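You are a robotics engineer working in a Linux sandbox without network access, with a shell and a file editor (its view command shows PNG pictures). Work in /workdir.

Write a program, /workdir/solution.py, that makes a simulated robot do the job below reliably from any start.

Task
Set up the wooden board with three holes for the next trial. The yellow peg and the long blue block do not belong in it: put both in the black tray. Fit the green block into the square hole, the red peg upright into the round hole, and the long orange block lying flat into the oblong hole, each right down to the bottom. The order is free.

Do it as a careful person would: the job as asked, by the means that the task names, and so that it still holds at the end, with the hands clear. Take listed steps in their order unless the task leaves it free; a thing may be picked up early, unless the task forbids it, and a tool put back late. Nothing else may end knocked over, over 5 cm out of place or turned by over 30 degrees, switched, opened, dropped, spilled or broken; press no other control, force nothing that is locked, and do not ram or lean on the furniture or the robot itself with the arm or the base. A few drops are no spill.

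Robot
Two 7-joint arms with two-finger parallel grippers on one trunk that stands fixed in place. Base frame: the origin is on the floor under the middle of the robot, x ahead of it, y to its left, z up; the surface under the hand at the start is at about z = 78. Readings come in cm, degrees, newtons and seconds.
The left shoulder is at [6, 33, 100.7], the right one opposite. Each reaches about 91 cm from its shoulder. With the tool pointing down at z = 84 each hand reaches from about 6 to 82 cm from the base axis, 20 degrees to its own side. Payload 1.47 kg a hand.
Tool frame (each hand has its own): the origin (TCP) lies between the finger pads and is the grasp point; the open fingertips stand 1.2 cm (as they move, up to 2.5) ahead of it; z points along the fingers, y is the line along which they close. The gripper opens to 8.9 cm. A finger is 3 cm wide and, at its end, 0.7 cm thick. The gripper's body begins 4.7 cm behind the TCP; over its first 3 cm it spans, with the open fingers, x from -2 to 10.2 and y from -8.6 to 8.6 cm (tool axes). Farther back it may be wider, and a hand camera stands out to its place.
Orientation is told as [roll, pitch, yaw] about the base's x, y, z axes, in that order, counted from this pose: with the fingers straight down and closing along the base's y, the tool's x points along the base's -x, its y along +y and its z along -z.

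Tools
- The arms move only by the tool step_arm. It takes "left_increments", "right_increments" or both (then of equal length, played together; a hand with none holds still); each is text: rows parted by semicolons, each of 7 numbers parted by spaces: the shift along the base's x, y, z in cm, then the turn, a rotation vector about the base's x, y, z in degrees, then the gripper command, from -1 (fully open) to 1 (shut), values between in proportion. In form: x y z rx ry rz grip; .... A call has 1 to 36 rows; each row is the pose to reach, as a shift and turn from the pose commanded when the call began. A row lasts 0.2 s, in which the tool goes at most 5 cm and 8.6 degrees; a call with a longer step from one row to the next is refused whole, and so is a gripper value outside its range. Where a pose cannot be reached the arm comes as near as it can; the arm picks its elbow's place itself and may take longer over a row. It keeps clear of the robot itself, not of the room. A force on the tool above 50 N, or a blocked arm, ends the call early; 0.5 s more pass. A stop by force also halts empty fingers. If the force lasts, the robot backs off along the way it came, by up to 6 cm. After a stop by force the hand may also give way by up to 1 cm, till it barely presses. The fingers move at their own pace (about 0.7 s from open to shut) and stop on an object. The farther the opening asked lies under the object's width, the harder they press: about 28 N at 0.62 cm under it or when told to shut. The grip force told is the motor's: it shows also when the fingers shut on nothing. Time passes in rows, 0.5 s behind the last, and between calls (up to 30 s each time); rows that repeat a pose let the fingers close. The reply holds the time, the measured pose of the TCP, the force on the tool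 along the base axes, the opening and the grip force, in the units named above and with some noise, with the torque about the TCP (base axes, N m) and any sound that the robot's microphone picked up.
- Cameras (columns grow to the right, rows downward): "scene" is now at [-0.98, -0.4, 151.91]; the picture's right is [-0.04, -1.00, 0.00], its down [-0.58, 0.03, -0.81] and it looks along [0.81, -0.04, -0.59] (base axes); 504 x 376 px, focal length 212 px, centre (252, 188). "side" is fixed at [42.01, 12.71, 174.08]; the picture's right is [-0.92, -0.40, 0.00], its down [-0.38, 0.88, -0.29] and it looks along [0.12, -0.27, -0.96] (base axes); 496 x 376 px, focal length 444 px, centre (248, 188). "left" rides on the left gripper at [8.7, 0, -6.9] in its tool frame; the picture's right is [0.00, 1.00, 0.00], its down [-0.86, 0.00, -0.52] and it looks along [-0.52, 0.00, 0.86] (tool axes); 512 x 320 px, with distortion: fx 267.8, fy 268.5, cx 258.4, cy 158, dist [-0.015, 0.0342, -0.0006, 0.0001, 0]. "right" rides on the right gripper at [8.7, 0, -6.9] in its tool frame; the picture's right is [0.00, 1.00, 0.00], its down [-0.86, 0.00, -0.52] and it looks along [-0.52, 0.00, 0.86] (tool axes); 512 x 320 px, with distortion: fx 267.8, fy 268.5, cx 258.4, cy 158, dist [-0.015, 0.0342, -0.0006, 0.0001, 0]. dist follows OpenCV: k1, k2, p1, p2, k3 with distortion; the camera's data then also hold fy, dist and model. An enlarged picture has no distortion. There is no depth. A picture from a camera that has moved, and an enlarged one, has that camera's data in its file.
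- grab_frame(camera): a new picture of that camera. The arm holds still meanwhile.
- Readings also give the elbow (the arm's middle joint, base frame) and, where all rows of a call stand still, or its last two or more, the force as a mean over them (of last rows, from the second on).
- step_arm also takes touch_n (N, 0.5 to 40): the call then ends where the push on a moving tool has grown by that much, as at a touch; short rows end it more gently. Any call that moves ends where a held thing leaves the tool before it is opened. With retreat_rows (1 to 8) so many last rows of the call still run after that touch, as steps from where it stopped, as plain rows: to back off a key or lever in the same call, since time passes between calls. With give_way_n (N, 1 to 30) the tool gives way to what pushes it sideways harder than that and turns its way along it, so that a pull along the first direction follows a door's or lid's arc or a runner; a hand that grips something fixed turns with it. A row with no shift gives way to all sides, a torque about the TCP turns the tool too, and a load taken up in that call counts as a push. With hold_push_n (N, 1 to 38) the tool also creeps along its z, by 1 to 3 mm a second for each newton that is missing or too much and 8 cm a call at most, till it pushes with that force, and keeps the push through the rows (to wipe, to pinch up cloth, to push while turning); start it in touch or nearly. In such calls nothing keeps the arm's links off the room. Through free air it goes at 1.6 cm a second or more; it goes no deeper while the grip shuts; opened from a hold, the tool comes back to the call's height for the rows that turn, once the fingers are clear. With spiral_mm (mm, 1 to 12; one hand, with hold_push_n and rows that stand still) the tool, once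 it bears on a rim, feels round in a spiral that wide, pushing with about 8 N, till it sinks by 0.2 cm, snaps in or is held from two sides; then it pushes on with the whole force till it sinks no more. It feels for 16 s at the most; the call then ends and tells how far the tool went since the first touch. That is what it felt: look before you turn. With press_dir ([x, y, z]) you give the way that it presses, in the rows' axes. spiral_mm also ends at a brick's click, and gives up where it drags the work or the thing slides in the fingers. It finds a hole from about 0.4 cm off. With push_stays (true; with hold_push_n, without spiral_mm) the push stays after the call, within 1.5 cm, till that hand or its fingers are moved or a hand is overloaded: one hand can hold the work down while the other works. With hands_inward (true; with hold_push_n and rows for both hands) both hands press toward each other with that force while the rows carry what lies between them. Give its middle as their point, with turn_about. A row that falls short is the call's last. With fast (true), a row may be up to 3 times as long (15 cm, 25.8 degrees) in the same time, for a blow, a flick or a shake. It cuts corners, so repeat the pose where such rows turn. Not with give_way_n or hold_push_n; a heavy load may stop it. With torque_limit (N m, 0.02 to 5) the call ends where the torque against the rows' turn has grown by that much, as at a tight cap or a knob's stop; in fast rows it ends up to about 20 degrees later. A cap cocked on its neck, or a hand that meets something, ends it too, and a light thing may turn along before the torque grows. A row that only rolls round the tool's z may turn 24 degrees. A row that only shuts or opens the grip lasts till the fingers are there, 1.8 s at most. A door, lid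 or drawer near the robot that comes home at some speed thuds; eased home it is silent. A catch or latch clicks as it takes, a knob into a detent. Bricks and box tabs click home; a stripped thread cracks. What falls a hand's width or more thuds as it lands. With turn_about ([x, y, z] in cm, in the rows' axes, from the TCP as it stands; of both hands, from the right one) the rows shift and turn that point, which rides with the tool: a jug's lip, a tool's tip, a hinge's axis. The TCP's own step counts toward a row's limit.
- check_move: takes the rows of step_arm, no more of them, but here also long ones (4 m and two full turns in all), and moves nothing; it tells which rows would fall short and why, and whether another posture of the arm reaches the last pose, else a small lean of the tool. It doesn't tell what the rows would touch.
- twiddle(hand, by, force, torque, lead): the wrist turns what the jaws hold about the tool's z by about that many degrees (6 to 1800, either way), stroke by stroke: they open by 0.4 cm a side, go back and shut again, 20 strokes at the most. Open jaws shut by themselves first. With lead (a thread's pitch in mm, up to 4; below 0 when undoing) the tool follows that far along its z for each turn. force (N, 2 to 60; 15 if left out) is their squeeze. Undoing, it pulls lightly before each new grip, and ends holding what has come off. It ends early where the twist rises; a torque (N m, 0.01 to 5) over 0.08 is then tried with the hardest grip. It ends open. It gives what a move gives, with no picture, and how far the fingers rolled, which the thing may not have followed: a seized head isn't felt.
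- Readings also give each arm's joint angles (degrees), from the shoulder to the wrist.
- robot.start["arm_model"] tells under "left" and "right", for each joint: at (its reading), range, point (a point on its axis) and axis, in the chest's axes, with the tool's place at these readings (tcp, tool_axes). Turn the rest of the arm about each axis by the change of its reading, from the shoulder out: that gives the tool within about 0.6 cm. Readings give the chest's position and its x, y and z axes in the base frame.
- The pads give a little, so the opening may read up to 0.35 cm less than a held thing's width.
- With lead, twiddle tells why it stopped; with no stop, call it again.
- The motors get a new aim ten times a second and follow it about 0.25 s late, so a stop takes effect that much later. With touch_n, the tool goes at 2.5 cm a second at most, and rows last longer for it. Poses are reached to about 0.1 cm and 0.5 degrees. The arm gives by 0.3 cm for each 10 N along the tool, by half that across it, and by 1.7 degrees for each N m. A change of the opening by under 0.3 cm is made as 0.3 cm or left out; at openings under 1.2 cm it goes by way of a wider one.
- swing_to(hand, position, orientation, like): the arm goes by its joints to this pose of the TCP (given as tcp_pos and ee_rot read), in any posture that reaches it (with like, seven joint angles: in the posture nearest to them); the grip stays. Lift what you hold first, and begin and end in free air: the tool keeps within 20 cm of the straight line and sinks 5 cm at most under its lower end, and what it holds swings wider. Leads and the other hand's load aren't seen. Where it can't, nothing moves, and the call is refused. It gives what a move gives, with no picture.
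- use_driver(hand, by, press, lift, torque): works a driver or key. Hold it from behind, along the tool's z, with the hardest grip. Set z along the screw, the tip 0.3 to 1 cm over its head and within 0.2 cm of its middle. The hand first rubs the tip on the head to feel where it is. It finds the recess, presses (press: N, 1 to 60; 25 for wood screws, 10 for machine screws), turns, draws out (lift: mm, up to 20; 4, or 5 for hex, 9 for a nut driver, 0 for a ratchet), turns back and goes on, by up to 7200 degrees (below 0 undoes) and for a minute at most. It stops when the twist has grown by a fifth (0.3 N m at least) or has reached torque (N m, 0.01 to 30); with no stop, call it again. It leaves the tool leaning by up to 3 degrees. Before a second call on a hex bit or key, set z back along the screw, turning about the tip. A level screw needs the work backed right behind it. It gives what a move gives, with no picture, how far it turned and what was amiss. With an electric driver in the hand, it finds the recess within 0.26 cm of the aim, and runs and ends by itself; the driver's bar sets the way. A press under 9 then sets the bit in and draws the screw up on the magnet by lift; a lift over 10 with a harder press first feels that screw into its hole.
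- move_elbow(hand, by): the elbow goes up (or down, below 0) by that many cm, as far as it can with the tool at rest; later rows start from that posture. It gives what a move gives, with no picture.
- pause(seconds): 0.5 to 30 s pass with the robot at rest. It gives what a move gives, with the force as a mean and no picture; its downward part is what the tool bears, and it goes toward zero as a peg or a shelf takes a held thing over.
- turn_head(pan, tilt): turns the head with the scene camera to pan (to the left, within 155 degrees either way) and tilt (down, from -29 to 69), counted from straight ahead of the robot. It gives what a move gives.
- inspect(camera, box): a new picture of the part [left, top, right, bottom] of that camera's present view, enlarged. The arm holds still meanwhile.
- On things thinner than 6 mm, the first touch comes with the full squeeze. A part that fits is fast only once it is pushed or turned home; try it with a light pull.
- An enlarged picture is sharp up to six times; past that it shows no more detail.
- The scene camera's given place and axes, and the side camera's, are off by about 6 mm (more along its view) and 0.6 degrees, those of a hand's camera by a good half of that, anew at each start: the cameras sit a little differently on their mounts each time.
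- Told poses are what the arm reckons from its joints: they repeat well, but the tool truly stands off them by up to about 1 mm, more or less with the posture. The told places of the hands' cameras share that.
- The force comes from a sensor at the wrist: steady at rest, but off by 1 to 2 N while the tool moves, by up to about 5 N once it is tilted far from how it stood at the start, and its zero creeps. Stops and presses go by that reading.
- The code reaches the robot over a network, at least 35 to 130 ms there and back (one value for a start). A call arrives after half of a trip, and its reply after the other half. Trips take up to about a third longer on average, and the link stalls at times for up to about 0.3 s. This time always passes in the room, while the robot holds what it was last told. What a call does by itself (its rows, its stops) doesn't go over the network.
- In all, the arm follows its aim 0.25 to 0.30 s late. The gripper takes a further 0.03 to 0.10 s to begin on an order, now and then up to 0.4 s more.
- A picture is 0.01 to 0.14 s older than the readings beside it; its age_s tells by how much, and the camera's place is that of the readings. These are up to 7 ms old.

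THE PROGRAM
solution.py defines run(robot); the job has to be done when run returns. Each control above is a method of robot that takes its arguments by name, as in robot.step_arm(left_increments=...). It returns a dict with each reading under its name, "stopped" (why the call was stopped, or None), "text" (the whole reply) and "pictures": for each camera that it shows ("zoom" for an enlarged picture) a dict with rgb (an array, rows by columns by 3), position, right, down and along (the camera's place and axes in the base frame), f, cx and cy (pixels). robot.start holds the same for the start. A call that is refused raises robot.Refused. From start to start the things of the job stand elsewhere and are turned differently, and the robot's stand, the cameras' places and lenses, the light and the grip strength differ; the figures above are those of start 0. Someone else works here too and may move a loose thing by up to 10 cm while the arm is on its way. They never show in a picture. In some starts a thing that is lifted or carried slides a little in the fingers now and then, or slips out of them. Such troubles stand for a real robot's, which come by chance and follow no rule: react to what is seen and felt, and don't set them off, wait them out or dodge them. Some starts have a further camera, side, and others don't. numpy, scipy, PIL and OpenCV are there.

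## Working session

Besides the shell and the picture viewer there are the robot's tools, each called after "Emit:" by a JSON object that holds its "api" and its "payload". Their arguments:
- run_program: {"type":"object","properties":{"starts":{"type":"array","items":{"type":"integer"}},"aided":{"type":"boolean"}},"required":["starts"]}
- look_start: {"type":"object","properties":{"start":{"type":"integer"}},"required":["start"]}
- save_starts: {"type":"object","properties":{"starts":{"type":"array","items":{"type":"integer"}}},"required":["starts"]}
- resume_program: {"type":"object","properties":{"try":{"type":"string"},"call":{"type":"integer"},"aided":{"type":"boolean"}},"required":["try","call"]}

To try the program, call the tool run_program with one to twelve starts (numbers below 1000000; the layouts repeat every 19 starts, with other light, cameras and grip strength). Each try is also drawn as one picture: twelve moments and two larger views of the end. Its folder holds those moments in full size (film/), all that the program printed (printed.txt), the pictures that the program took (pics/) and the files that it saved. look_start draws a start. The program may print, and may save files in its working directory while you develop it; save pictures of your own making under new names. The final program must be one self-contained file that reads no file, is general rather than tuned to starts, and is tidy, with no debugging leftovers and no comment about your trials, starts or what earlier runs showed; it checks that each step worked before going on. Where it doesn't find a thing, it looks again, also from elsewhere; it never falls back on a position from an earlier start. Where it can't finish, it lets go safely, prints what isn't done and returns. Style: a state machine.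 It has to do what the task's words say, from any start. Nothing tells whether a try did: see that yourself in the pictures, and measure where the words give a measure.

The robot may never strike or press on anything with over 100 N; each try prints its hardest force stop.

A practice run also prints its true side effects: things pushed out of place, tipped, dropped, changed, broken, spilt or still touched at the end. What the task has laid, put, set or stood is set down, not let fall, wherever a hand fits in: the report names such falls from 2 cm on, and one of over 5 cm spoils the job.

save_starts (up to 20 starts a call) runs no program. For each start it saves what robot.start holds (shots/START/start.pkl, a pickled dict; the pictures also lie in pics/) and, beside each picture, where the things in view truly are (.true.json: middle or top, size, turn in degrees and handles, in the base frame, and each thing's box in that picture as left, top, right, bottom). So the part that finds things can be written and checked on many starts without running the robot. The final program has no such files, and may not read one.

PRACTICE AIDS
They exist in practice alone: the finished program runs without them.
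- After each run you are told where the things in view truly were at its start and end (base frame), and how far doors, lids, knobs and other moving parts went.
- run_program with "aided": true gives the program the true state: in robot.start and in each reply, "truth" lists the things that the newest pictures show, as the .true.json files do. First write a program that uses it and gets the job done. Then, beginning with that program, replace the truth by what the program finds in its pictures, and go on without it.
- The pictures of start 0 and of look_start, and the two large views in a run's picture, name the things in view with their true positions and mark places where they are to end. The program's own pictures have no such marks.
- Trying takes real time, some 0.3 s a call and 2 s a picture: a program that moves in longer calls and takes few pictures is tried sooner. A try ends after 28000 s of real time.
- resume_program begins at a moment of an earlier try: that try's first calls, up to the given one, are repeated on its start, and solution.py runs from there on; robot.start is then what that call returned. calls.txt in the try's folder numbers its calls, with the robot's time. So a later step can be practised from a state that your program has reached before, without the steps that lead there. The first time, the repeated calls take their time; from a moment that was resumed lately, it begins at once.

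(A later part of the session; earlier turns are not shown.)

Emit:
{"api": "run_program", "payload": {"starts": [100,101,102,103,104,105,106,107,108,109,110,111]}}

```text
start 100: the program ran to its end; ended at 308 s after 184 calls; force stops 0; side effects: none; picture: runs/011_start100/film.png
truly, at the start (base frame, cm): round peg middle [50.0, 11.6, 81.8], turned 180.0 degrees; tray top [66.8, 12.2, 78.4], turned -10.0 degrees; long blue block middle [50.0, -0.5, 81.8], turned 180.0 degrees; green block middle [78.0, -33.9, 79.5], turned 137.0 degrees; square hole top [50.0, 11.6, 78.8], turned 180.0 degrees; round peg middle [69.7, 25.7, 81.0], turned 158.0 degrees; round hole top [50.0, 6.3, 78.8], turned 180.0 degrees; long orange block middle [58.8, -18.2, 79.5], turned -106.0 degrees; oblong hole top [50.0, -0.5, 78.8], turned 180.0 degrees; fitting board middle [50.0, 4.8, 79.3], turned 180.0 degrees; sorting tray middle [66.8, 12.2, 79.6], turned -10.0 degrees; long red block middle [60.2, -25.6, 79.5], turned 180.0 degrees; block scale tare button middle [49.9, 46.5, 79.9], slid to -0.0 (shut 0.0, open 0.2); long red block middle [60.2, -35.6, 79.5], turned -179.0 degrees
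truly, at the end (base frame, cm): round peg middle [63.0, 11.8, 81.4], turned -175.0 degrees; tray top [66.8, 12.2, 78.4], turned -10.0 degrees; long blue block middle [70.7, 12.6, 81.4], turned -175.0 degrees; green block middle [49.9, 11.5, 80.3], turned 180.0 degrees; square hole top [50.0, 11.6, 78.8], turned 180.0 degrees; round peg middle [50.1, 6.3, 81.8], turned 157.0 degrees; round hole top [50.0, 6.3, 78.8], turned 180.0 degrees; long orange block middle [49.9, -0.5, 80.3], turned 1.0 degrees; oblong hole top [50.0, -0.5, 78.8], turned 180.0 degrees; block scale tare button middle [49.9, 46.5, 79.9], slid to -0.0 (shut 0.0, open 0.2); block scale middle [58.5, 52.0, 78.9], turned -90.0 degrees; long red block middle [60.2, -35.6, 79.5], turned -179.0 degrees
truly, parts that move: block scale tare button slides from 0 (shut) to 2 (open) mm: -0 at the start, -0 to -0 on the way, -0 at the end; scale power button slides from 0 (shut) to 2 (open) mm: -0 at the start, -0 to -0 on the way, -0 at the end; timer reset button slides from 0 (shut) to 3 (open) mm: -0 at the start, -0 to -0 on the way, -0 at the end; timer stop button slides from 0 (shut) to 3 (open) mm: -0 at the start, -0 to -0 on the way, -0 at the end; timer start button slides from 0 (shut) to 3 (open) mm: -0 at the start, -0 to -0 on the way, -0 at the end; block box lid turns from 0 (shut) to 104 (open) degrees: -0 at the start, -0 to -0 on the way, -0 at the end
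All five pieces are in place.

start 101: the program ran to its end; ended at 315 s after 184 calls; force stops 0; side effects: none; picture: runs/011_start101/film.png
truly, at the start (base frame, cm): round peg middle [50.0, 10.4, 81.8], turned 180.0 degrees; tray top [65.3, 1.1, 78.4], turned -7.0 degrees; long blue block middle [50.0, -1.7, 81.8], turned 180.0 degrees; green block middle [68.1, -40.6, 79.5], turned -70.0 degrees; square hole top [50.0, 10.4, 78.8], turned 180.0 degrees; round peg middle [75.5, 20.1, 81.0], turned -117.0 degrees; round hole top [50.0, 5.1, 78.8], turned 180.0 degrees; long orange block middle [52.1, -20.4, 79.5], turned 158.0 degrees; oblong hole top [50.0, -1.7, 78.8], turned 180.0 degrees; long red block middle [60.2, -26.8, 79.5], turned 180.0 degrees; fitting board middle [50.0, 3.6, 79.3], turned 180.0 degrees; long red block middle [60.2, -36.8, 79.5], turned -179.0 degrees; purple block middle [70.2, -26.3, 79.5], turned 178.0 degrees; sorting tray middle [65.3, 1.1, 79.6], turned -7.0 degrees; block scale tare button middle [49.9, 46.5, 79.9], slid to -0.0 (shut 0.0, open 0.2); purple block middle [80.0, -26.0, 79.5], turned 179.0 degrees
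truly, at the end (base frame, cm): round peg middle [61.7, 2.5, 81.4], turned 174.0 degrees; tray top [65.3, 1.1, 78.4], turned -7.0 degrees; long blue block middle [68.8, -0.3, 81.4], turned 173.0 degrees; green block middle [49.9, 10.2, 80.3], turned -90.0 degrees; square hole top [50.0, 10.4, 78.8], turned 180.0 degrees; round peg middle [50.1, 5.1, 81.8], turned -116.0 degrees; round hole top [50.0, 5.1, 78.8], turned 180.0 degrees; long orange block middle [50.0, -1.7, 80.3], turned -179.0 degrees; oblong hole top [50.0, -1.7, 78.8], turned 180.0 degrees; block scale tare button middle [49.9, 46.5, 79.9], slid to -0.0 (shut 0.0, open 0.2); block scale middle [58.5, 52.0, 78.9], turned -90.0 degrees; long red block middle [60.2, -36.8, 79.5], turned -179.0 degrees
truly, parts that move: block scale tare button slides from 0 (shut) to 2 (open) mm: -0 at the start, -0 to -0 on the way, -0 at the end; scale power button slides from 0 (shut) to 2 (open) mm: -0 at the start, -0 to -0 on the way, -0 at the end; timer reset button slides from 0 (shut) to 3 (open) mm: -0 at the start, -0 to -0 on the way, -0 at the end; timer stop button slides from 0 (shut) to 3 (open) mm: -0 at the start, -0 to -0 on the way, -0 at the end; timer start button slides from 0 (shut) to 3 (open) mm: -0 at the start, -0 to -0 on the way, -0 at the end; block box lid turns from 0 (shut) to 104 (open) degrees: -0 at the start, -0 to -0 on the way, -0 at the end
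All five pieces are in place.

start 102: the program ran to its end; ended at 1008 s after 655 calls; force stops 0; side effects: none; picture: runs/011_start102/film.png
truly, at the start (base frame, cm): round peg middle [53.6, 11.8, 81.8], turned 180.0 degrees; tray top [68.2, -4.6, 78.4], turned -105.0 degrees; long blue block middle [53.6, -0.3, 81.8], turned 180.0 degrees; green block middle [69.1, -27.1, 79.5], turned -6.0 degrees; square hole top [53.6, 11.8, 78.8], turned 180.0 degrees; round peg middle [73.1, 17.4, 81.0], turned -128.0 degrees; round hole top [53.6, 6.5, 78.8], turned 180.0 degrees; long orange block middle [55.2, -23.1, 79.5], turned 164.0 degrees; oblong hole top [53.6, -0.3, 78.8], turned 180.0 degrees; fitting board middle [53.6, 5.0, 79.3], turned 180.0 degrees; block scale tare button middle [49.9, 41.5, 79.9], slid to -0.0 (shut 0.0, open 0.2); long red block middle [63.8, -25.4, 79.5], turned 180.0 degrees; long red block middle [63.8, -35.4, 79.5], turned -179.0 degrees; sorting tray middle [68.2, -4.6, 79.6], turned -105.0 degrees; block scale middle [58.5, 47.0, 78.9], turned -90.0 degrees; purple block middle [73.8, -24.9, 79.5], turned 178.0 degrees
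truly, at the end (base frame, cm): round peg middle [52.1, 23.9, 81.0], turned 178.0 degrees; tray top [68.2, -4.6, 78.4], turned -105.0 degrees; long blue block middle [44.1, -8.1, 81.0], turned -180.0 degrees; green block middle [53.7, 11.7, 80.3], turned 0.0 degrees; square hole top [53.6, 11.8, 78.8], turned 180.0 degrees; round peg middle [53.6, 6.5, 81.8], turned -128.0 degrees; round hole top [53.6, 6.5, 78.8], turned 180.0 degrees; long orange block middle [53.5, -0.3, 80.3], turned 179.0 degrees; oblong hole top [53.6, -0.3, 78.8], turned 180.0 degrees; scale power button middle [49.9, 52.5, 80.1], slid to -0.0 (shut 0.0, open 0.2); block scale tare button middle [49.9, 41.5, 79.9], slid to -0.0 (shut 0.0, open 0.2); block scale middle [58.5, 47.0, 78.9], turned -90.0 degrees
truly, parts that move: block scale tare button slides from 0 (shut) to 2 (open) mm: -0 at the start, -0 to -0 on the way, -0 at the end; scale power button slides from 0 (shut) to 2 (open) mm: -0 at the start, -0 to -0 on the way, -0 at the end; timer start button slides from 0 (shut) to 3 (open) mm: -0 at the start, -0 to -0 on the way, -0 at the end; timer stop button slides from 0 (shut) to 3 (open) mm: -0 at the start, -0 to -0 on the way, -0 at the end; timer reset button slides from 0 (shut) to 3 (open) mm: -0 at the start, -0 to -0 on the way, -0 at the end; block box lid turns from 0 (shut) to 104 (open) degrees: -0 at the start, -0 to -0 on the way, -0 at the end; turntable platter turns from 0 (shut) to 360 (open) degrees: 0 at the start, 0 to 0 on the way, 0 at the end
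Not done: yellow peg into the tray; blue block into the tray.

start 103: the program ran to its end; ended at 833 s after 574 calls; force stops 0; side effects: none; picture: runs/011_start103/film.png
truly, at the start (base frame, cm): round peg middle [40.0, 16.8, 81.8], turned 180.0 degrees; tray top [62.4, 3.9, 78.4], turned 95.0 degrees; long blue block middle [40.0, 4.7, 81.8], turned 180.0 degrees; green block middle [63.8, -25.8, 79.5], turned -123.0 degrees; square hole top [40.0, 16.8, 78.8], turned 180.0 degrees; round peg middle [67.9, 32.5, 81.0], turned 57.0 degrees; round hole top [40.0, 11.5, 78.8], turned 180.0 degrees; long orange block middle [43.3, -7.5, 79.5], turned 103.0 degrees; oblong hole top [40.0, 4.7, 78.8], turned 180.0 degrees; long red block middle [50.2, -20.4, 79.5], turned 180.0 degrees; purple block middle [60.2, -19.9, 79.5], turned 178.0 degrees; long red block middle [50.2, -30.4, 79.5], turned -179.0 degrees; fitting board middle [40.0, 10.0, 79.3], turned 180.0 degrees; sorting tray middle [62.4, 3.9, 79.6], turned 95.0 degrees; purple block middle [70.0, -19.6, 79.5], turned 179.0 degrees; orange block middle [60.0, -39.6, 79.5], turned -179.0 degrees
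truly, at the end (base frame, cm): round peg middle [40.0, 16.8, 81.8], turned 180.0 degrees; tray top [62.4, 3.9, 78.4], turned 95.0 degrees; long blue block middle [40.0, 4.7, 81.8], turned 180.0 degrees; green block middle [63.8, -25.8, 79.5], turned -123.0 degrees; square hole top [40.0, 16.8, 78.8], turned 180.0 degrees; round peg middle [67.9, 32.5, 81.0], turned 57.0 degrees; round hole top [40.0, 11.5, 78.8], turned 180.0 degrees; long orange block middle [43.3, -7.5, 79.5], turned 103.0 degrees; oblong hole top [40.0, 4.7, 78.8], turned 180.0 degrees; scale power button middle [54.9, 57.5, 80.1], slid to -0.0 (shut 0.0, open 0.2); block scale tare button middle [54.9, 46.5, 79.9], slid to -0.0 (shut 0.0, open 0.2); block scale middle [63.5, 52.0, 78.9], turned -90.0 degrees; orange block middle [60.0, -39.6, 79.5], turned -179.0 degrees; long red block middle [50.2, -30.4, 79.5], turned -179.0 degrees
truly, parts that move: scale power button slides from 0 (shut) to 2 (open) mm: -0 at the start, -0 to -0 on the way, -0 at the end; block scale tare button slides from 0 (shut) to 2 (open) mm: -0 at the start, -0 to -0 on the way, -0 at the end
Not done: yellow peg into the tray; blue block into the tray; orange block into the oblong hole; green block into the square hole; red peg into the round hole.

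start 104: the program ran to its end; ended at 309 s after 188 calls; force stops 0; side effects: none; picture: runs/011_start104/film.png
truly, at the start (base frame, cm): round peg middle [50.0, 2.7, 81.8], turned 180.0 degrees; tray top [66.1, 4.2, 78.4], turned -65.0 degrees; long blue block middle [50.0, -9.4, 81.8], turned 180.0 degrees; green block middle [65.5, -40.9, 79.5], turned -160.0 degrees; square hole top [50.0, 2.7, 78.8], turned 180.0 degrees; round peg middle [73.3, 17.6, 81.0], turned 57.0 degrees; round hole top [50.0, -2.6, 78.8], turned 180.0 degrees; long orange block middle [63.6, -21.2, 79.5], turned 148.0 degrees; oblong hole top [50.0, -9.4, 78.8], turned 180.0 degrees; fitting board middle [50.0, -4.1, 79.3], turned 180.0 degrees; long red block middle [60.2, -34.5, 79.5], turned 180.0 degrees; block scale tare button middle [49.9, 36.5, 79.9], slid to -0.0 (shut 0.0, open 0.2); long red block middle [60.2, -44.5, 79.5], turned -179.0 degrees; sorting tray middle [66.1, 4.2, 79.6], turned -65.0 degrees; purple block middle [70.2, -34.0, 79.5], turned 178.0 degrees
truly, at the end (base frame, cm): round peg middle [63.8, 6.9, 81.4], turned 175.0 degrees; tray top [66.1, 4.2, 78.4], turned -65.0 degrees; long blue block middle [66.9, 0.5, 81.4], turned 175.0 degrees; green block middle [49.8, 2.7, 80.3], turned 179.0 degrees; square hole top [50.0, 2.7, 78.8], turned 180.0 degrees; round peg middle [50.0, -2.7, 81.8], turned 56.0 degrees; round hole top [50.0, -2.6, 78.8], turned 180.0 degrees; long orange block middle [50.1, -9.5, 80.3], turned -180.0 degrees; oblong hole top [50.0, -9.4, 78.8], turned 180.0 degrees; scale power button middle [49.9, 47.5, 80.1], slid to -0.0 (shut 0.0, open 0.2); block scale tare button middle [49.9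, 36.5, 79.9], slid to -0.0 (shut 0.0, open 0.2); long red block middle [60.2, -44.5, 79.5], turned -179.0 degrees; block scale middle [58.5, 42.0, 78.9], turned -90.0 degrees; orange block middle [70.0, -53.7, 79.5], turned -179.0 degrees; long red block middle [60.2, -34.5, 79.5], turned 180.0 degrees
truly, parts that move: block scale tare button slides from 0 (shut) to 2 (open) mm: -0 at the start, -0 to -0 on the way, -0 at the end; scale power button slides from 0 (shut) to 2 (open) mm: -0 at the start, -0 to -0 on the way, -0 at the end; timer reset button slides from 0 (shut) to 3 (open) mm: -0 at the start, -0 to -0 on the way, -0 at the end; block box lid turns from 0 (shut) to 104 (open) degrees: -0 at the start, -0 to -0 on the way, -0 at the end
All five pieces are in place.

start 105: the program ran to its end; ended at 342 s after 208 calls; force stops 0; side effects: none; picture: runs/011_start105/film.png
truly, at the start (base frame, cm): round peg middle [55.0, -4.3, 81.8], turned 180.0 degrees; tray top [74.9, -3.7, 78.4], turned 146.0 degrees; long blue block middle [55.0, -16.4, 81.8], turned 180.0 degrees; green block middle [77.6, -48.4, 79.5], turned 26.0 degrees; square hole top [55.0, -4.3, 78.8], turned 180.0 degrees; round peg middle [72.2, 16.0, 81.0], turned 25.0 degrees; round hole top [55.0, -9.6, 78.8], turned 180.0 degrees; long orange block middle [58.4, -25.6, 79.5], turned -136.0 degrees; oblong hole top [55.0, -16.4, 78.8], turned 180.0 degrees; fitting board middle [55.0, -11.1, 79.3], turned 180.0 degrees; sorting tray middle [74.9, -3.7, 79.6], turned 146.0 degrees; block scale tare button middle [54.9, 36.5, 79.9], slid to -0.0 (shut 0.0, open 0.2); long red block middle [65.2, -41.5, 79.5], turned 180.0 degrees; block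 scale middle [63.5, 42.0, 78.9], turned -90.0 degrees
truly, at the end (base frame, cm): round peg middle [71.4, -2.6, 81.4], turned 177.0 degrees; tray top [74.9, -3.7, 78.4], turned 146.0 degrees; long blue block middle [77.4, -6.5, 81.4], turned 176.0 degrees; green block middle [55.1, -4.3, 80.3], turned 0.0 degrees; square hole top [55.0, -4.3, 78.8], turned 180.0 degrees; round peg middle [55.0, -9.7, 81.8], turned 33.0 degrees; round hole top [55.0, -9.6, 78.8], turned 180.0 degrees; long orange block middle [55.0, -16.4, 80.3], turned 180.0 degrees; oblong hole top [55.0, -16.4, 78.8], turned 180.0 degrees; long red block middle [65.2, -51.5, 79.5], turned -179.0 degrees; block scale tare button middle [54.9, 36.5, 79.9], slid to -0.0 (shut 0.0, open 0.2); block scale middle [63.5, 42.0, 78.9], turned -90.0 degrees; long red block middle [65.2, -41.5, 79.5], turned 180.0 degrees
truly, parts that move: block scale tare button slides from 0 (shut) to 2 (open) mm: -0 at the start, -0 to -0 on the way, -0 at the end; scale power button slides from 0 (shut) to 2 (open) mm: -0 at the start, -0 to -0 on the way, -0 at the end; timer reset button slides from 0 (shut) to 3 (open) mm: -0 at the start, -0 to -0 on the way, -0 at the end; timer stop button slides from 0 (shut) to 3 (open) mm: -0 at the start, -0 to -0 on the way, -0 at the end; block box lid turns from 0 (shut) to 104 (open) degrees: -0 at the start, -0 to -0 on the way, -0 at the end; timer start button slides from 0 (shut) to 3 (open) mm: -0 at the start, -0 to -0 on the way, -0 at the end
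All five pieces are in place.

start 106: the program ran to its end; ended at 330 s after 185 calls; force stops 0; side effects: none; picture: runs/011_start106/film.png
truly, at the start (base frame, cm): round peg middle [43.4, 11.8, 81.8], turned 180.0 degrees; tray top [61.0, 17.9, 78.4], turned 160.0 degrees; long blue block middle [43.4, -0.3, 81.8], turned 180.0 degrees; green block middle [64.3, -32.2, 79.5], turned -23.0 degrees; square hole top [43.4, 11.8, 78.8], turned 180.0 degrees; round peg middle [59.8, 29.1, 81.0], turned -58.0 degrees; round hole top [43.4, 6.5, 78.8], turned 180.0 degrees; long orange block middle [54.1, -10.8, 79.5], turned 136.0 degrees; oblong hole top [43.4, -0.3, 78.8], turned 180.0 degrees; fitting board middle [43.4, 5.0, 79.3], turned 180.0 degrees; long red block middle [53.6, -25.4, 79.5], turned 180.0 degrees; block scale tare button middle [49.9, 41.5, 79.9], slid to -0.0 (shut 0.0, open 0.2); sorting tray middle [61.0, 17.9, 79.6], turned 160.0 degrees; purple block middle [63.6, -24.9, 79.5], turned 178.0 degrees; long red block middle [53.6, -35.4, 79.5], turned -179.0 degrees; block scale middle [58.5, 47.0, 78.9], turned -90.0 degrees
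truly, at the end (base frame, cm): round peg middle [57.3, 18.1, 81.4], turned 174.0 degrees; tray top [61.0, 17.9, 78.4], turned 160.0 degrees; long blue block middle [64.2, 15.7, 81.4], turned 175.0 degrees; green block middle [43.4, 11.8, 80.3], turned 0.0 degrees; square hole top [43.4, 11.8, 78.8], turned -180.0 degrees; round peg middle [43.5, 6.5, 81.8], turned -57.0 degrees; round hole top [43.4, 6.5, 78.8], turned -180.0 degrees; long orange block middle [43.4, -0.3, 80.3], turned -180.0 degrees; oblong hole top [43.4, -0.3, 78.8], turned -180.0 degrees; scale power button middle [49.9, 52.5, 80.1], slid to -0.0 (shut 0.0, open 0.2); block scale tare button middle [49.9, 41.5, 79.9], slid to -0.0 (shut 0.0, open 0.2); block scale middle [58.5, 47.0, 78.9], turned -90.0 degrees; long red block middle [53.6, -35.4, 79.5], turned -179.0 degrees; orange block middle [63.4, -44.6, 79.5], turned -179.0 degrees
truly, parts that move: block scale tare button slides from 0 (shut) to 2 (open) mm: -0 at the start, -0 to -0 on the way, -0 at the end; scale power button slides from 0 (shut) to 2 (open) mm: -0 at the start, -0 to -0 on the way, -0 at the end; block box lid turns from 0 (shut) to 104 (open) degrees: -0 at the start, -0 to -0 on the way, -0 at the end; timer reset button slides from 0 (shut) to 3 (open) mm: -0 at the start, -0 to -0 on the way, -0 at the end; timer stop button slides from 0 (shut) to 3 (open) mm: -0 at the start, -0 to -0 on the way, -0 at the end; timer start button slides from 0 (shut) to 3 (open) mm: -0 at the start, -0 to -0 on the way, -0 at the end
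All five pieces are in place.

start 107: the program ran to its end; ended at 298 s after 170 calls; force stops 0; side effects: none; picture: runs/011_start107/film.png
truly, at the start (base frame, cm): round peg middle [50.0, -1.9, 81.8], turned 180.0 degrees; tray top [67.6, -16.7, 78.4], turned 110.0 degrees; long blue block middle [50.0, -14.0, 81.8], turned 180.0 degrees; green block middle [65.2, -42.3, 79.5], turned -119.0 degrees; square hole top [50.0, -1.9, 78.8], turned 180.0 degrees; round peg middle [71.8, 3.6, 81.0], turned 32.0 degrees; round hole top [50.0, -7.2, 78.8], turned 180.0 degrees; long orange block middle [52.2, -26.3, 79.5], turned 14.0 degrees; oblong hole top [50.0, -14.0, 78.8], turned 180.0 degrees; long red block middle [60.2, -39.1, 79.5], turned 180.0 degrees; fitting board middle [50.0, -8.7, 79.3], turned 180.0 degrees; long red block middle [60.2, -49.1, 79.5], turned -179.0 degrees; block scale tare button middle [49.9, 31.5, 79.9], slid to -0.0 (shut 0.0, open 0.2); purple block middle [70.2, -38.6, 79.5], turned 178.0 degrees; sorting tray middle [67.6, -16.7, 79.6], turned 110.0 degrees
truly, at the end (base frame, cm): round peg middle [65.5, -13.6, 81.4], turned -174.0 degrees; tray top [67.6, -16.7, 78.4], turned 110.0 degrees; long blue block middle [68.0, -20.4, 81.4], turned -174.0 degrees; green block middle [50.0, -2.1, 80.3], turned -91.0 degrees; square hole top [50.0, -1.9, 78.8], turned 180.0 degrees; round peg middle [50.1, -7.1, 81.8], turned 32.0 degrees; round hole top [50.0, -7.2, 78.8], turned 180.0 degrees; long orange block middle [50.1, -14.1, 80.3], turned 1.0 degrees; oblong hole top [50.0, -14.0, 78.8], turned 180.0 degrees; scale power button middle [49.9, 42.5, 80.1], slid to -0.0 (shut 0.0, open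 0.2); long red block middle [60.2, -49.1, 79.5], turned -179.0 degrees; long red block middle [60.2, -39.1, 79.5], turned 180.0 degrees; block scale tare button middle [49.9, 31.5, 79.9], slid to -0.0 (shut 0.0, open 0.2); block scale middle [58.5, 37.0, 78.9], turned -90.0 degrees
truly, parts that move: block scale tare button slides from 0 (shut) to 2 (open) mm: -0 at the start, -0 to -0 on the way, -0 at the end; scale power button slides from 0 (shut) to 2 (open) mm: -0 at the start, -0 to -0 on the way, -0 at the end; timer reset button slides from 0 (shut) to 3 (open) mm: -0 at the start, -0 to -0 on the way, -0 at the end; timer stop button slides from 0 (shut) to 3 (open) mm: -0 at the start, -0 to -0 on the way, -0 at the end; timer start button slides from 0 (shut) to 3 (open) mm: -0 at the start, -0 to -0 on the way, -0 at the end; block box lid turns from 0 (shut) to 104 (open) degrees: -0 at the start, -0 to -0 on the way, -0 at the end
All five pieces are in place.

start 108: the program ran to its end; ended at 319 s after 190 calls; force stops 0; side effects: none; picture: runs/011_start108/film.png
truly, at the start (base frame, cm): round peg middle [50.0, -3.7, 81.8], turned 180.0 degrees; tray top [68.7, -4.4, 78.4], turned 121.0 degrees; long blue block middle [50.0, -15.8, 81.8], turned 180.0 degrees; green block middle [73.7, -49.8, 79.5], turned -14.0 degrees; square hole top [50.0, -3.7, 78.8], turned 180.0 degrees; round peg middle [67.6, 19.0, 81.0], turned 172.0 degrees; round hole top [50.0, -9.0, 78.8], turned 180.0 degrees; long orange block middle [63.2, -23.0, 79.5], turned -145.0 degrees; oblong hole top [50.0, -15.8, 78.8], turned 180.0 degrees; fitting board middle [50.0, -10.5, 79.3], turned 180.0 degrees; sorting tray middle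 [68.7, -4.4, 79.6], turned 121.0 degrees; block scale tare button middle [49.9, 36.5, 79.9], slid to -0.0 (shut 0.0, open 0.2); long red block middle [60.2, -40.9, 79.5], turned 180.0 degrees; block scale middle [58.5, 42.0, 78.9], turned -90.0 degrees
truly, at the end (base frame, cm): round peg middle [66.0, -1.8, 81.4], turned -179.0 degrees; tray top [68.7, -4.4, 78.4], turned 121.0 degrees; long blue block middle [69.8, -8.0, 81.4], turned -179.0 degrees; green block middle [50.0, -3.7, 80.3], turned 1.0 degrees; square hole top [50.0, -3.7, 78.8], turned 180.0 degrees; round peg middle [50.1, -8.9, 81.8], turned 173.0 degrees; round hole top [50.0, -9.0, 78.8], turned 180.0 degrees; long orange block middle [50.1, -15.6, 80.3], turned 180.0 degrees; oblong hole top [50.0, -15.8, 78.8], turned 180.0 degrees; long red block middle [60.2, -50.9, 79.5], turned -179.0 degrees; block scale tare button middle [49.9, 36.5, 79.9], slid to -0.0 (shut 0.0, open 0.2); block scale middle [58.5, 42.0, 78.9], turned -90.0 degrees; long red block middle [60.2, -40.9, 79.5], turned 180.0 degrees; orange block middle [70.0, -60.1, 79.5], turned -179.0 degrees
truly, parts that move: block scale tare button slides from 0 (shut) to 2 (open) mm: -0 at the start, -0 to -0 on the way, -0 at the end; scale power button slides from 0 (shut) to 2 (open) mm: -0 at the start, -0 to -0 on the way, -0 at the end; block box lid turns from 0 (shut) to 104 (open) degrees: -0 at the start, -0 to -0 on the way, -0 at the end; turntable platter turns from 0 (shut) to 360 (open) degrees: 0 at the start, 0 to 0 on the way, 0 at the end
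All five pieces are in place.

start 109: the program ran to its end; ended at 328 s after 184 calls; force stops 0; side effects: none; picture: runs/011_start109/film.png
truly, at the start (base frame, cm): round peg middle [37.0, 16.8, 81.8], turned 180.0 degrees; tray top [68.8, 4.3, 78.4], turned -37.0 degrees; long blue block middle [37.0, 4.7, 81.8], turned 180.0 degrees; green block middle [65.4, -27.1, 79.5], turned 98.0 degrees; square hole top [37.0, 16.8, 78.8], turned 180.0 degrees; round peg middle [64.6, 36.3, 81.0], turned 10.0 degrees; round hole top [37.0, 11.5, 78.8], turned 180.0 degrees; long orange block middle [44.8, -0.2, 79.5], turned 26.0 degrees; oblong hole top [37.0, 4.7, 78.8], turned 180.0 degrees; fitting board middle [37.0, 10.0, 79.3], turned 180.0 degrees; block scale tare button middle [54.9, 46.5, 79.9], slid to -0.0 (shut 0.0, open 0.2); long red block middle [47.2, -20.4, 79.5], turned 180.0 degrees; purple block middle [57.2, -19.9, 79.5], turned 178.0 degrees; long red block middle [47.2, -30.4, 79.5], turned -179.0 degrees; scale power button middle [54.9, 57.5, 80.1], slid to -0.0 (shut 0.0, open 0.2); block scale middle [63.5, 52.0, 78.9], turned -90.0 degrees
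truly, at the end (base frame, cm): round peg middle [65.4, 5.7, 81.4], turned -174.0 degrees; tray top [68.8, 4.3, 78.4], turned -37.0 degrees; long blue block middle [71.1, 1.4, 81.4], turned 173.0 degrees; green block middle [37.0, 16.8, 80.3], turned 90.0 degrees; square hole top [37.0, 16.8, 78.8], turned 180.0 degrees; round peg middle [37.0, 11.4, 81.8], turned 12.0 degrees; round hole top [37.0, 11.5, 78.8], turned 180.0 degrees; long orange block middle [37.1, 4.5, 80.3], turned -1.0 degrees; oblong hole top [37.0, 4.7, 78.8], turned 180.0 degrees; scale power button middle [54.9, 57.5, 80.1], slid to -0.0 (shut 0.0, open 0.2); block scale tare button middle [54.9, 46.5, 79.9], slid to -0.0 (shut 0.0, open 0.2); block scale middle [63.5, 52.0, 78.9], turned -90.0 degrees; orange block middle [57.0, -39.6, 79.5], turned -179.0 degrees; long red block middle [47.2, -30.4, 79.5], turned -179.0 degrees
truly, parts that move: block scale tare button slides from 0 (shut) to 2 (open) mm: -0 at the start, -0 to -0 on the way, -0 at the end; scale power button slides from 0 (shut) to 2 (open) mm: -0 at the start, -0 to -0 on the way, -0 at the end; block box lid turns from 0 (shut) to 104 (open) degrees: -0 at the start, -0 to -0 on the way, -0 at the end; timer stop button slides from 0 (shut) to 3 (open) mm: -0 at the start, -0 to -0 on the way, -0 at the end
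All five pieces are in place.

start 110: the program ran to its end; ended at 320 s after 191 calls; force stops 0; side effects: none; picture: runs/011_start110/film.png
truly, at the start (base frame, cm): round peg middle [50.0, 6.9, 81.8], turned 180.0 degrees; tray top [69.1, 3.8, 78.4], turned -16.0 degrees; long blue block middle [50.0, -5.2, 81.8], turned 180.0 degrees; green block middle [67.5, -42.8, 79.5], turned 116.0 degrees; square hole top [50.0, 6.9, 78.8], turned 180.0 degrees; round peg middle [70.6, 26.8, 81.0], turned -129.0 degrees; round hole top [50.0, 1.6, 78.8], turned 180.0 degrees; long orange block middle [56.5, -16.6, 79.5], turned -82.0 degrees; oblong hole top [50.0, -5.2, 78.8], turned 180.0 degrees; fitting board middle [50.0, 0.1, 79.3], turned 180.0 degrees; long red block middle [60.2, -30.3, 79.5], turned 180.0 degrees; block scale tare button middle [49.9, 41.5, 79.9], slid to -0.0 (shut 0.0, open 0.2); long red block middle [60.2, -40.3, 79.5], turned -179.0 degrees; sorting tray middle [69.1, 3.8, 79.6], turned -16.0 degrees; purple block middle [70.2, -29.8, 79.5], turned 178.0 degrees; block scale middle [58.5, 47.0, 78.9], turned -90.0 degrees
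truly, at the end (base frame, cm): round peg middle [66.0, 5.7, 81.4], turned -136.0 degrees; tray top [69.1, 3.8, 78.4], turned -16.0 degrees; long blue block middle [72.4, 1.9, 81.4], turned 180.0 degrees; green block middle [50.0, 7.0, 80.3], turned -178.0 degrees; square hole top [50.0, 6.9, 78.8], turned 180.0 degrees; round peg middle [50.0, 1.5, 81.8], turned -129.0 degrees; round hole top [50.0, 1.6, 78.8], turned 180.0 degrees; long orange block middle [50.0, -5.4, 80.3], turned -1.0 degrees; oblong hole top [50.0, -5.2, 78.8], turned 180.0 degrees; scale power button middle [49.9, 52.5, 80.1], slid to -0.0 (shut 0.0, open 0.2); block scale tare button middle [49.9, 41.5, 79.9], slid to -0.0 (shut 0.0, open 0.2); block scale middle [58.5, 47.0, 78.9], turned -90.0 degrees; long red block middle [60.2, -40.3, 79.5], turned -179.0 degrees; orange block middle [70.0, -49.5, 79.5], turned -179.0 degrees
truly, parts that move: block scale tare button slides from 0 (shut) to 2 (open) mm: -0 at the start, -0 to -0 on the way, -0 at the end; scale power button slides from 0 (shut) to 2 (open) mm: -0 at the start, -0 to -0 on the way, -0 at the end; timer reset button slides from 0 (shut) to 3 (open) mm: -0 at the start, -0 to -0 on the way, -0 at the end; timer stop button slides from 0 (shut) to 3 (open) mm: -0 at the start, -0 to -0 on the way, -0 at the end; timer start button slides from 0 (shut) to 3 (open) mm: -0 at the start, -0 to -0 on the way, -0 at the end; block box lid turns from 0 (shut) to 104 (open) degrees: -0 at the start, -0 to -0 on the way, -0 at the end
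All five pieces are in place.

start 111: the program ran to its end; ended at 337 s after 199 calls; force stops 0; side effects: none; picture: runs/011_start111/film.png
truly, at the start (base frame, cm): round peg middle [50.0, 7.7, 81.8], turned 180.0 degrees; tray top [69.3, -1.8, 78.4], turned 51.0 degrees; long blue block middle [50.0, -4.4, 81.8], turned 180.0 degrees; green block middle [71.4, -43.9, 79.5], turned 117.0 degrees; square hole top [50.0, 7.7, 78.8], turned 180.0 degrees; round peg middle [71.7, 16.7, 81.0], turned 60.0 degrees; round hole top [50.0, 2.4, 78.8], turned 180.0 degrees; long orange block middle [57.9, -18.7, 79.5], turned -63.0 degrees; oblong hole top [50.0, -4.4, 78.8], turned 180.0 degrees; fitting board middle [50.0, 0.9, 79.3], turned 180.0 degrees; long red block middle [60.2, -29.5, 79.5], turned 180.0 degrees; long red block middle [60.2, -39.5, 79.5], turned -179.0 degrees; purple block middle [70.2, -29.0, 79.5], turned 178.0 degrees; sorting tray middle [69.3, -1.8, 79.6], turned 51.0 degrees; block scale tare button middle [49.9, 41.5, 79.9], slid to -0.0 (shut 0.0, open 0.2)
truly, at the end (base frame, cm): round peg middle [66.5, -3.9, 81.4], turned -174.0 degrees; tray top [69.3, -1.8, 78.4], turned 51.0 degrees; long blue block middle [70.9, 1.5, 81.4], turned 171.0 degrees; green block middle [50.1, 7.6, 80.3], turned 180.0 degrees; square hole top [50.0, 7.7, 78.8], turned 180.0 degrees; round peg middle [50.0, 2.3, 81.8], turned 59.0 degrees; round hole top [50.0, 2.4, 78.8], turned 180.0 degrees; long orange block middle [50.1, -4.4, 80.3], turned -1.0 degrees; oblong hole top [50.0, -4.4, 78.8], turned 180.0 degrees; scale power button middle [49.9, 52.5, 80.1], slid to -0.0 (shut 0.0, open 0.2); block scale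 tare button middle [49.9, 41.5, 79.9], slid to -0.0 (shut 0.0, open 0.2); block scale middle [58.5, 47.0, 78.9], turned -90.0 degrees; long red block middle [60.2, -39.5, 79.5], turned -179.0 degrees; orange block middle [70.0, -48.8, 79.5], turned -179.0 degrees
truly, parts that move: block scale tare button slides from 0 (shut) to 2 (open) mm: -0 at the start, -0 to -0 on the way, -0 at the end; scale power button slides from 0 (shut) to 2 (open) mm: -0 at the start, -0 to -0 on the way, -0 at the end; timer reset button slides from 0 (shut) to 3 (open) mm: -0 at the start, -0 to -0 on the way, -0 at the end; block box lid turns from 0 (shut) to 104 (open) degrees: -0 at the start, -0 to -0 on the way, -0 at the end
All five pieces are in place.
```

View /workdir/runs/011_start102/film.png

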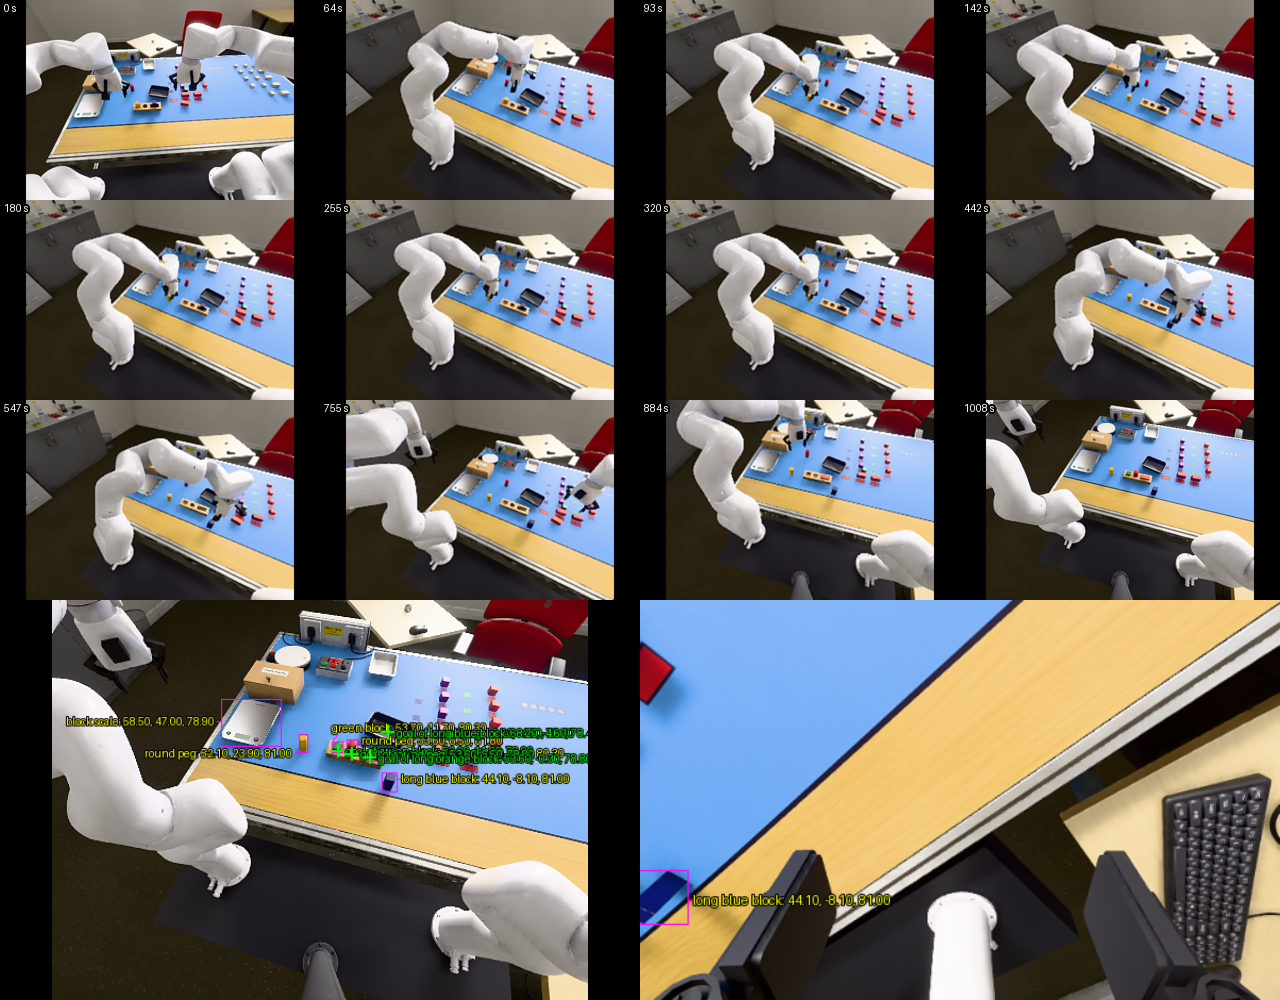

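View /workdir/runs/011_start103/film.png

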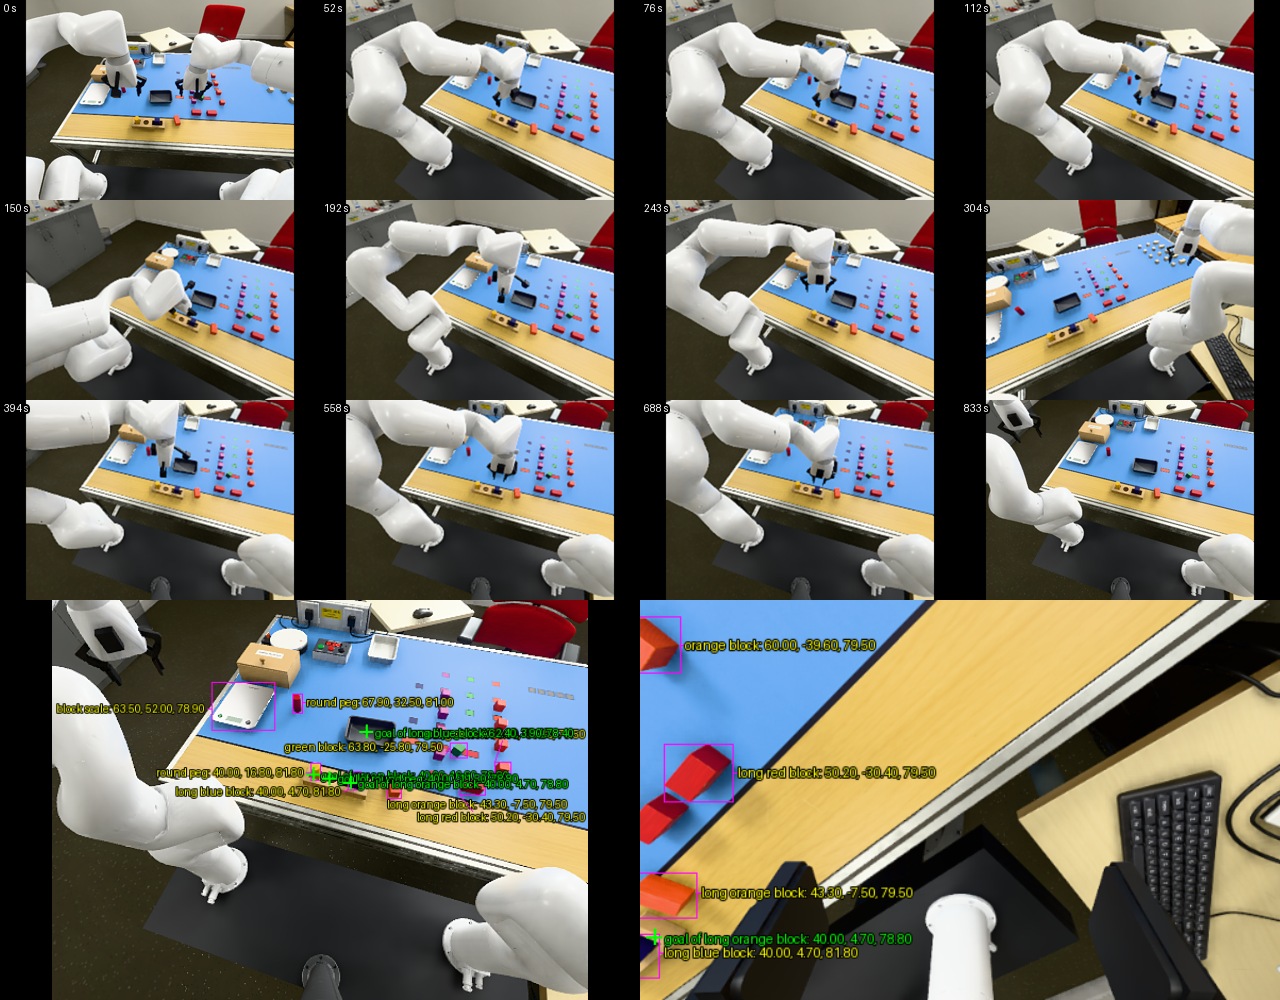

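```bash
cd /workdir && ls runs/011_start103 runs/011_start103/pics | head -40; ls runs/011_start103/pics | wc -l; head -50 runs/011_start103/calls.txt | cut -c1-200; cat ed.py; cat src/z_dev.py; cat dev.py
```

```text
runs/011_start103:
calls.txt
film
film.png
pics
printed.txt
solution.py

runs/011_start103/pics:
000_left.json
000_left.png
000_right.json
000_right.png
000_scene.json
000_scene.png
000_side.json
000_side.png
005_zoom.json
005_zoom.png
007_zoom.json
007_zoom.png
009_zoom.json
009_zoom.png
012_zoom.json
012_zoom.png
015_zoom.json
015_zoom.png
019_zoom.json
019_zoom.png
022_zoom.json
022_zoom.png
026_zoom.json
026_zoom.png
030_zoom.json
030_zoom.png
033_zoom.json
033_zoom.png
037_zoom.json
037_zoom.png
040_zoom.json
304
1 3.5 s swing_to
2 7.3 s swing_to
3 8.7 s turn_head
4 8.8 s inspect
5 10.3 s turn_head
6 10.4 s inspect
7 11.8 s turn_head
8 11.9 s inspect
9 38.6 s swing_to
10 38.6 s inspect
11 40.1 s check_move
12 41.1 s step_arm
13 41.2 s inspect
14 41.3 s check_move
15 44.0 s step_arm
16 44.1 s inspect
17 44.1 s check_move
18 47.4 s step_arm
19 47.5 s inspect
20 47.6 s check_move
21 51.6 s step_arm
22 51.7 s inspect
23 53.0 s check_move
24 57.1 s swing_to
25 57.2 s inspect
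26 58.5 s check_move
27 59.7 s step_arm
28 59.8 s inspect
29 61.3 s check_move
30 62.6 s step_arm
31 62.7 s inspect
32 64.2 s check_move
33 65.1 s step_arm
34 65.4 s inspect
35 65.5 s check_move
36 68.3 s step_arm
37 68.4 s inspect
38 68.5 s check_move
39 71.7 s step_arm
40 71.8 s inspect
41 71.9 s check_move
42 75.8 s step_arm
43 75.8 s inspect
44 77.1 s check_move
45 81.3 s swing_to
46 81.4 s inspect
47 82.6 s check_move
48 83.7 s step_arm
49 83.7 s inspect
50 83.8 s check_move
def sub(path,a,b):
    path='/workdir/src/'+path; s=open(path).read(); assert s.count(a)==1,(path,a,s.count(a)); open(path,'w').write(s.replace(a,b))
def between(path,a,b,new):
    path='/workdir/src/'+path; s=open(path).read(); i=s.index(a); j=s.index(b,i+1) if b else len(s); open(path,'w').write(s[:i]+new+s[j:])


# ---- development tracing (not part of the final program) ----
import pickle as _pk, time as _time, traceback as _tb, builtins as _bi
np.set_printoptions(precision=2, suppress=True, linewidth=220)
_logf = open('log.txt', 'w')
def _log(*a):
    _logf.write(' '.join(f'{x:.2f}' if isinstance(x, (float, np.floating)) else str(x) for x in a) + '\n'); _logf.flush()
class Recorder:
    def __init__(s, robot):
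        s.r = robot; s.start = robot.start; s.Refused = robot.Refused; s.log = []; s.tag = ''; s.last = robot.start
        s.truth = robot.start.get('truth'); s.n = 0; s.job = None; s.seen = {}
    def __getattr__(s, name):
        f = getattr(s.r, name)
        def g(**k):
            s.n += 1
            try: r = f(**k)
            except s.Refused as e:
                _log('    REFUSED', name, str(e)[:200]); raise
            if r.get('truth'): s.truth = r['truth']
            if 'left_tcp_pos' in r: s.last = r
            if r.get('stopped'):
                h = s.job.arm.hand if s.job.arm else 'left'
                _log('    stop#%d' % s.n, str(r['stopped'])[:50], r.get(h + '_tcp_pos'), r.get(h + '_wrist_force'))
            if 'spiral_mm' in k: _log('    spiral', r['text'][:400].replace('\n', ' '))
            if name == 'check_move' and 'every row is in reach' not in r['text'].lower(): _log('    check_move', r['text'][:200].replace('\n', ' '))
            if name in ('inspect', 'grab_frame'):
                j = s.job
                s.log.append(dict(tag=s.tag, n=s.n, args=k, reply={a: b for a, b in r.items() if a != 'text'}, state={a: b for a, b in s.last.items() if a not in ('text', 'pictures', 'arm_model')},
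                                  known=dict(j.scene.known), table_z=j.scene.table_z, mount=j.arm.mount if j.arm else None, grip=j.grip))
            return r
        return g
_R = None
_NM = {'blue': 'long blue block', 'green': 'green block', 'orange': 'long orange block', 'board': 'fitting board', 'tray': 'sorting tray', 'red': 'round peg', 'yellow': 'round peg'}
def _vs(name, frame):
    out = f'{place_of(frame)} yaw {bearing(frame[:3,0]):.1f} zz {frame[2,2]:.2f}'
    T = [t for t in (_R.truth or []) if t['name'] == _NM[name] and 'centre' in t]
    if T:
        t = min(T, key=lambda t: norm(np.array(t['centre']) - place_of(frame)))
        out += f" | err {place_of(frame) - t['centre']} dyaw {(bearing(frame[:3,0]) - t['yaw'] + 45) % 90 - 45:.1f} tilt {t.get('tilt')}"
    return out
def _wrap_state(name):
    f = getattr(Job, name)
    def g(self):
        _R.tag = f'{name} {self.name}'; t = _time.process_time()
        if name != 'choose': _log(f"[{_R.last['clock']:.0f}s #{_R.n} p{len(_R.log)}]", name, self.name, self.arm.hand if self.arm else '', self.target if name in ('carry', 'lower') else '')
        try: r = f(self)
        except Exception as e:
            _log('    EXC', type(e).__name__, str(e)[:100]); raise
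        if name == 'lower': _log('    shortfall', self.shortfall(), 'xy', (place_of(self.arm.tool) - place_of(self.goal))[:2])
        if name in ('check', 'locate'): _log('    done', sorted(self.done))
        if name == 'survey':
            for n, l in self.scene.leads.items(): _log('    lead', n, _vs(n, self.scene.known[n]) if n in self.scene.known else None, [x.round() for x in l[1:4]])
        if name == 'calibrate' and self.arm.calibrated: _log('    board', _vs('board', self.scene.known['board']))
        if _time.process_time() - t > 6: _log('    cpu', _time.process_time() - t)
        return r
    g.__name__ = name
    setattr(Job, name, g)
for _n in 'choose survey calibrate check locate grasp carry align refind set_aside lower release lost recover'.split(): _wrap_state(_n)
def _trace(owner, name, show):
    f = owner[name] if isinstance(owner, dict) else getattr(owner, name)
    def g(*a, **k):
        r = f(*a, **k); m = show(r, *a, **k)
        if m: _log('   ', name, *m)
        return r
    if isinstance(owner, dict): owner[name] = g
    else: setattr(owner, name, g)
_G = globals()
_trace(Scene, 'find', lambda r, s, name, views, area: (name, None) if r is None else (name, score(s.in_sight(SHAPES[name], r), r[None], views, 0.1 if name in PIECES else .25)[0], _vs(name, r)))
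_trace(Scene, 'search_tilted', lambda r, *a: ([round(float(x[0]), 2) for x in r],) if r else None)
_trace(_G, 'calibrate', lambda r, views, *a: (r[0], 'misfit %.3f' % r[2], np.array([agreement(SHAPES['board'], r[1], [v]) for v in views])))
_trace(_G, 'track', lambda r, shape, frame, *a: (r[0], 'shift', place_of(r[1]) - place_of(frame), _vs(shape.colour, r[1])) if shape.colour in PIECES else None)
_trace(_G, 'find_held', lambda r, shape, view, exp: (r[0], 'slid', place_of(r[1]) - place_of(exp), turn_vector(axes_of(r[1]) @ axes_of(exp).T), _vs(shape.colour, view.tool @ r[1])))
_trace(_G, 'is_confirmed', lambda r, shape, frame, views: (r, shape.colour, agreement(shape, frame, views), _vs('board' if shape.colour == 'wood' else 'tray', frame)))
_trace(_G, 'plan_grasp', lambda r, arm, *a: (None,) if r is None else (r.cost, r.target, 'pitch %.0f twist %.0f stretch %.1f' % (pitch_of(r.tool), arm.wrist_twist(r.tool), arm.stretch(r.tool)), 'grip', place_of(r.grip), 'W%.0f' % span(a[1], r.grip)))
_trace(Job, 'hover', lambda r, j: (j.target, 'at', place_of(j.arm.tool), 'goal', place_of(j.goal), 'pitch %.0f twist %.0f stretch %.1f' % (pitch_of(j.goal), j.arm.wrist_twist(j.goal), j.arm.stretch(j.goal)), 'w', j.arm.opening))
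_trace(Job, 'give_way', lambda r, j, failed=None: ('failed' if failed is not None else 'moved',))
def run(robot):
    global _R
    _R = Recorder(robot); _R.job = Job(_R)
    try:
        if '_hook' in _G: _hook(_R.job, _R)
        _R.job.run()
    except Exception:
        _log(_tb.format_exc()); _bi.print(_tb.format_exc()[-600:])
    finally:
        _log('END', _R.last['clock'], 'cpu', _time.process_time()); _pk.dump(_R.log, open('rec.pkl', 'wb'))
import sys,pickle,glob,time,json
import numpy as np
exec(''.join(open(f'/workdir/src/{n}.py').read() for n in ['a_base','b_shape','c_view','d_find','e_arm','f_plan','g_job']))
np.set_printoptions(precision=2,suppress=True,linewidth=220)
TOOL0=np.diag([-1.,1,-1])
def load(run): return pickle.load(open(run+'/rec.pkl','rb'))
def mkview(e,mount=np.zeros(6)):
    h=e['args']['camera']; pic=list(e['reply']['pictures'].values())[0]
    if h=='scene': return View(pic)
    st=e['state']; T=pose(st[h+'_tcp_pos'],Rotation.from_euler('xyz',st[h+'_ee_rot'],degrees=True).as_matrix()@TOOL0)
    return View(pic,T,st[h+'_grip_width'],mount)
NM={'blue':'long blue block','green':'green block','orange':'long orange block','board':'fitting board','tray':'sorting tray','red':'round peg','yellow':'round peg'}
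def true(e,name,near=None):
    T=[t for t in e['reply']['truth'] if t['name']==NM[name] and t['centre'][0]<100]
    if not T: return None
    if near is not None: T.sort(key=lambda t:norm(np.array(t['centre'])-near))
    t=T[0]; R=yawed(t['yaw'])
    if name=='orange': R=R@LYING
    return pose(t['centre'],R)
def draw(e,view,items):
    im=np.ascontiguousarray(list(e['reply']['pictures'].values())[0]['rgb'][...,::-1])
    for shape,fr in items:
        px,n,l,o=edges_in_view(shape.edges,fr,view)
        for p in px[l>0]: cv2.circle(im,tuple(int(x) for x in np.rint(p*8)),8,(255,255,255),-1,cv2.LINE_AA,3)
    return im
def sheet(ims,cols,out='/workdir/m.png',scale=1):
    h=max(i.shape[0] for i in ims); w=max(i.shape[1] for i in ims)
    ims=[cv2.copyMakeBorder(i,0,h-i.shape[0],0,w-i.shape[1],0) for i in ims]
    while len(ims)%cols: ims.append(np.zeros_like(ims[0]))
    cv2.imwrite(out,cv2.resize(np.vstack([np.hstack(ims[i:i+cols]) for i in range(0,len(ims),cols)]),None,fx=scale,fy=scale,interpolation=cv2.INTER_AREA))
def rview(e): return mkview(e,e['mount'] if e['mount'] is not None else np.zeros(6))
def rgb(e): return list(e['reply']['pictures'].values())[0]['rgb']
def scene_of(e):
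    s=Scene(); s.known=dict(e['known']); s.table_z=e['table_z']; return s
```

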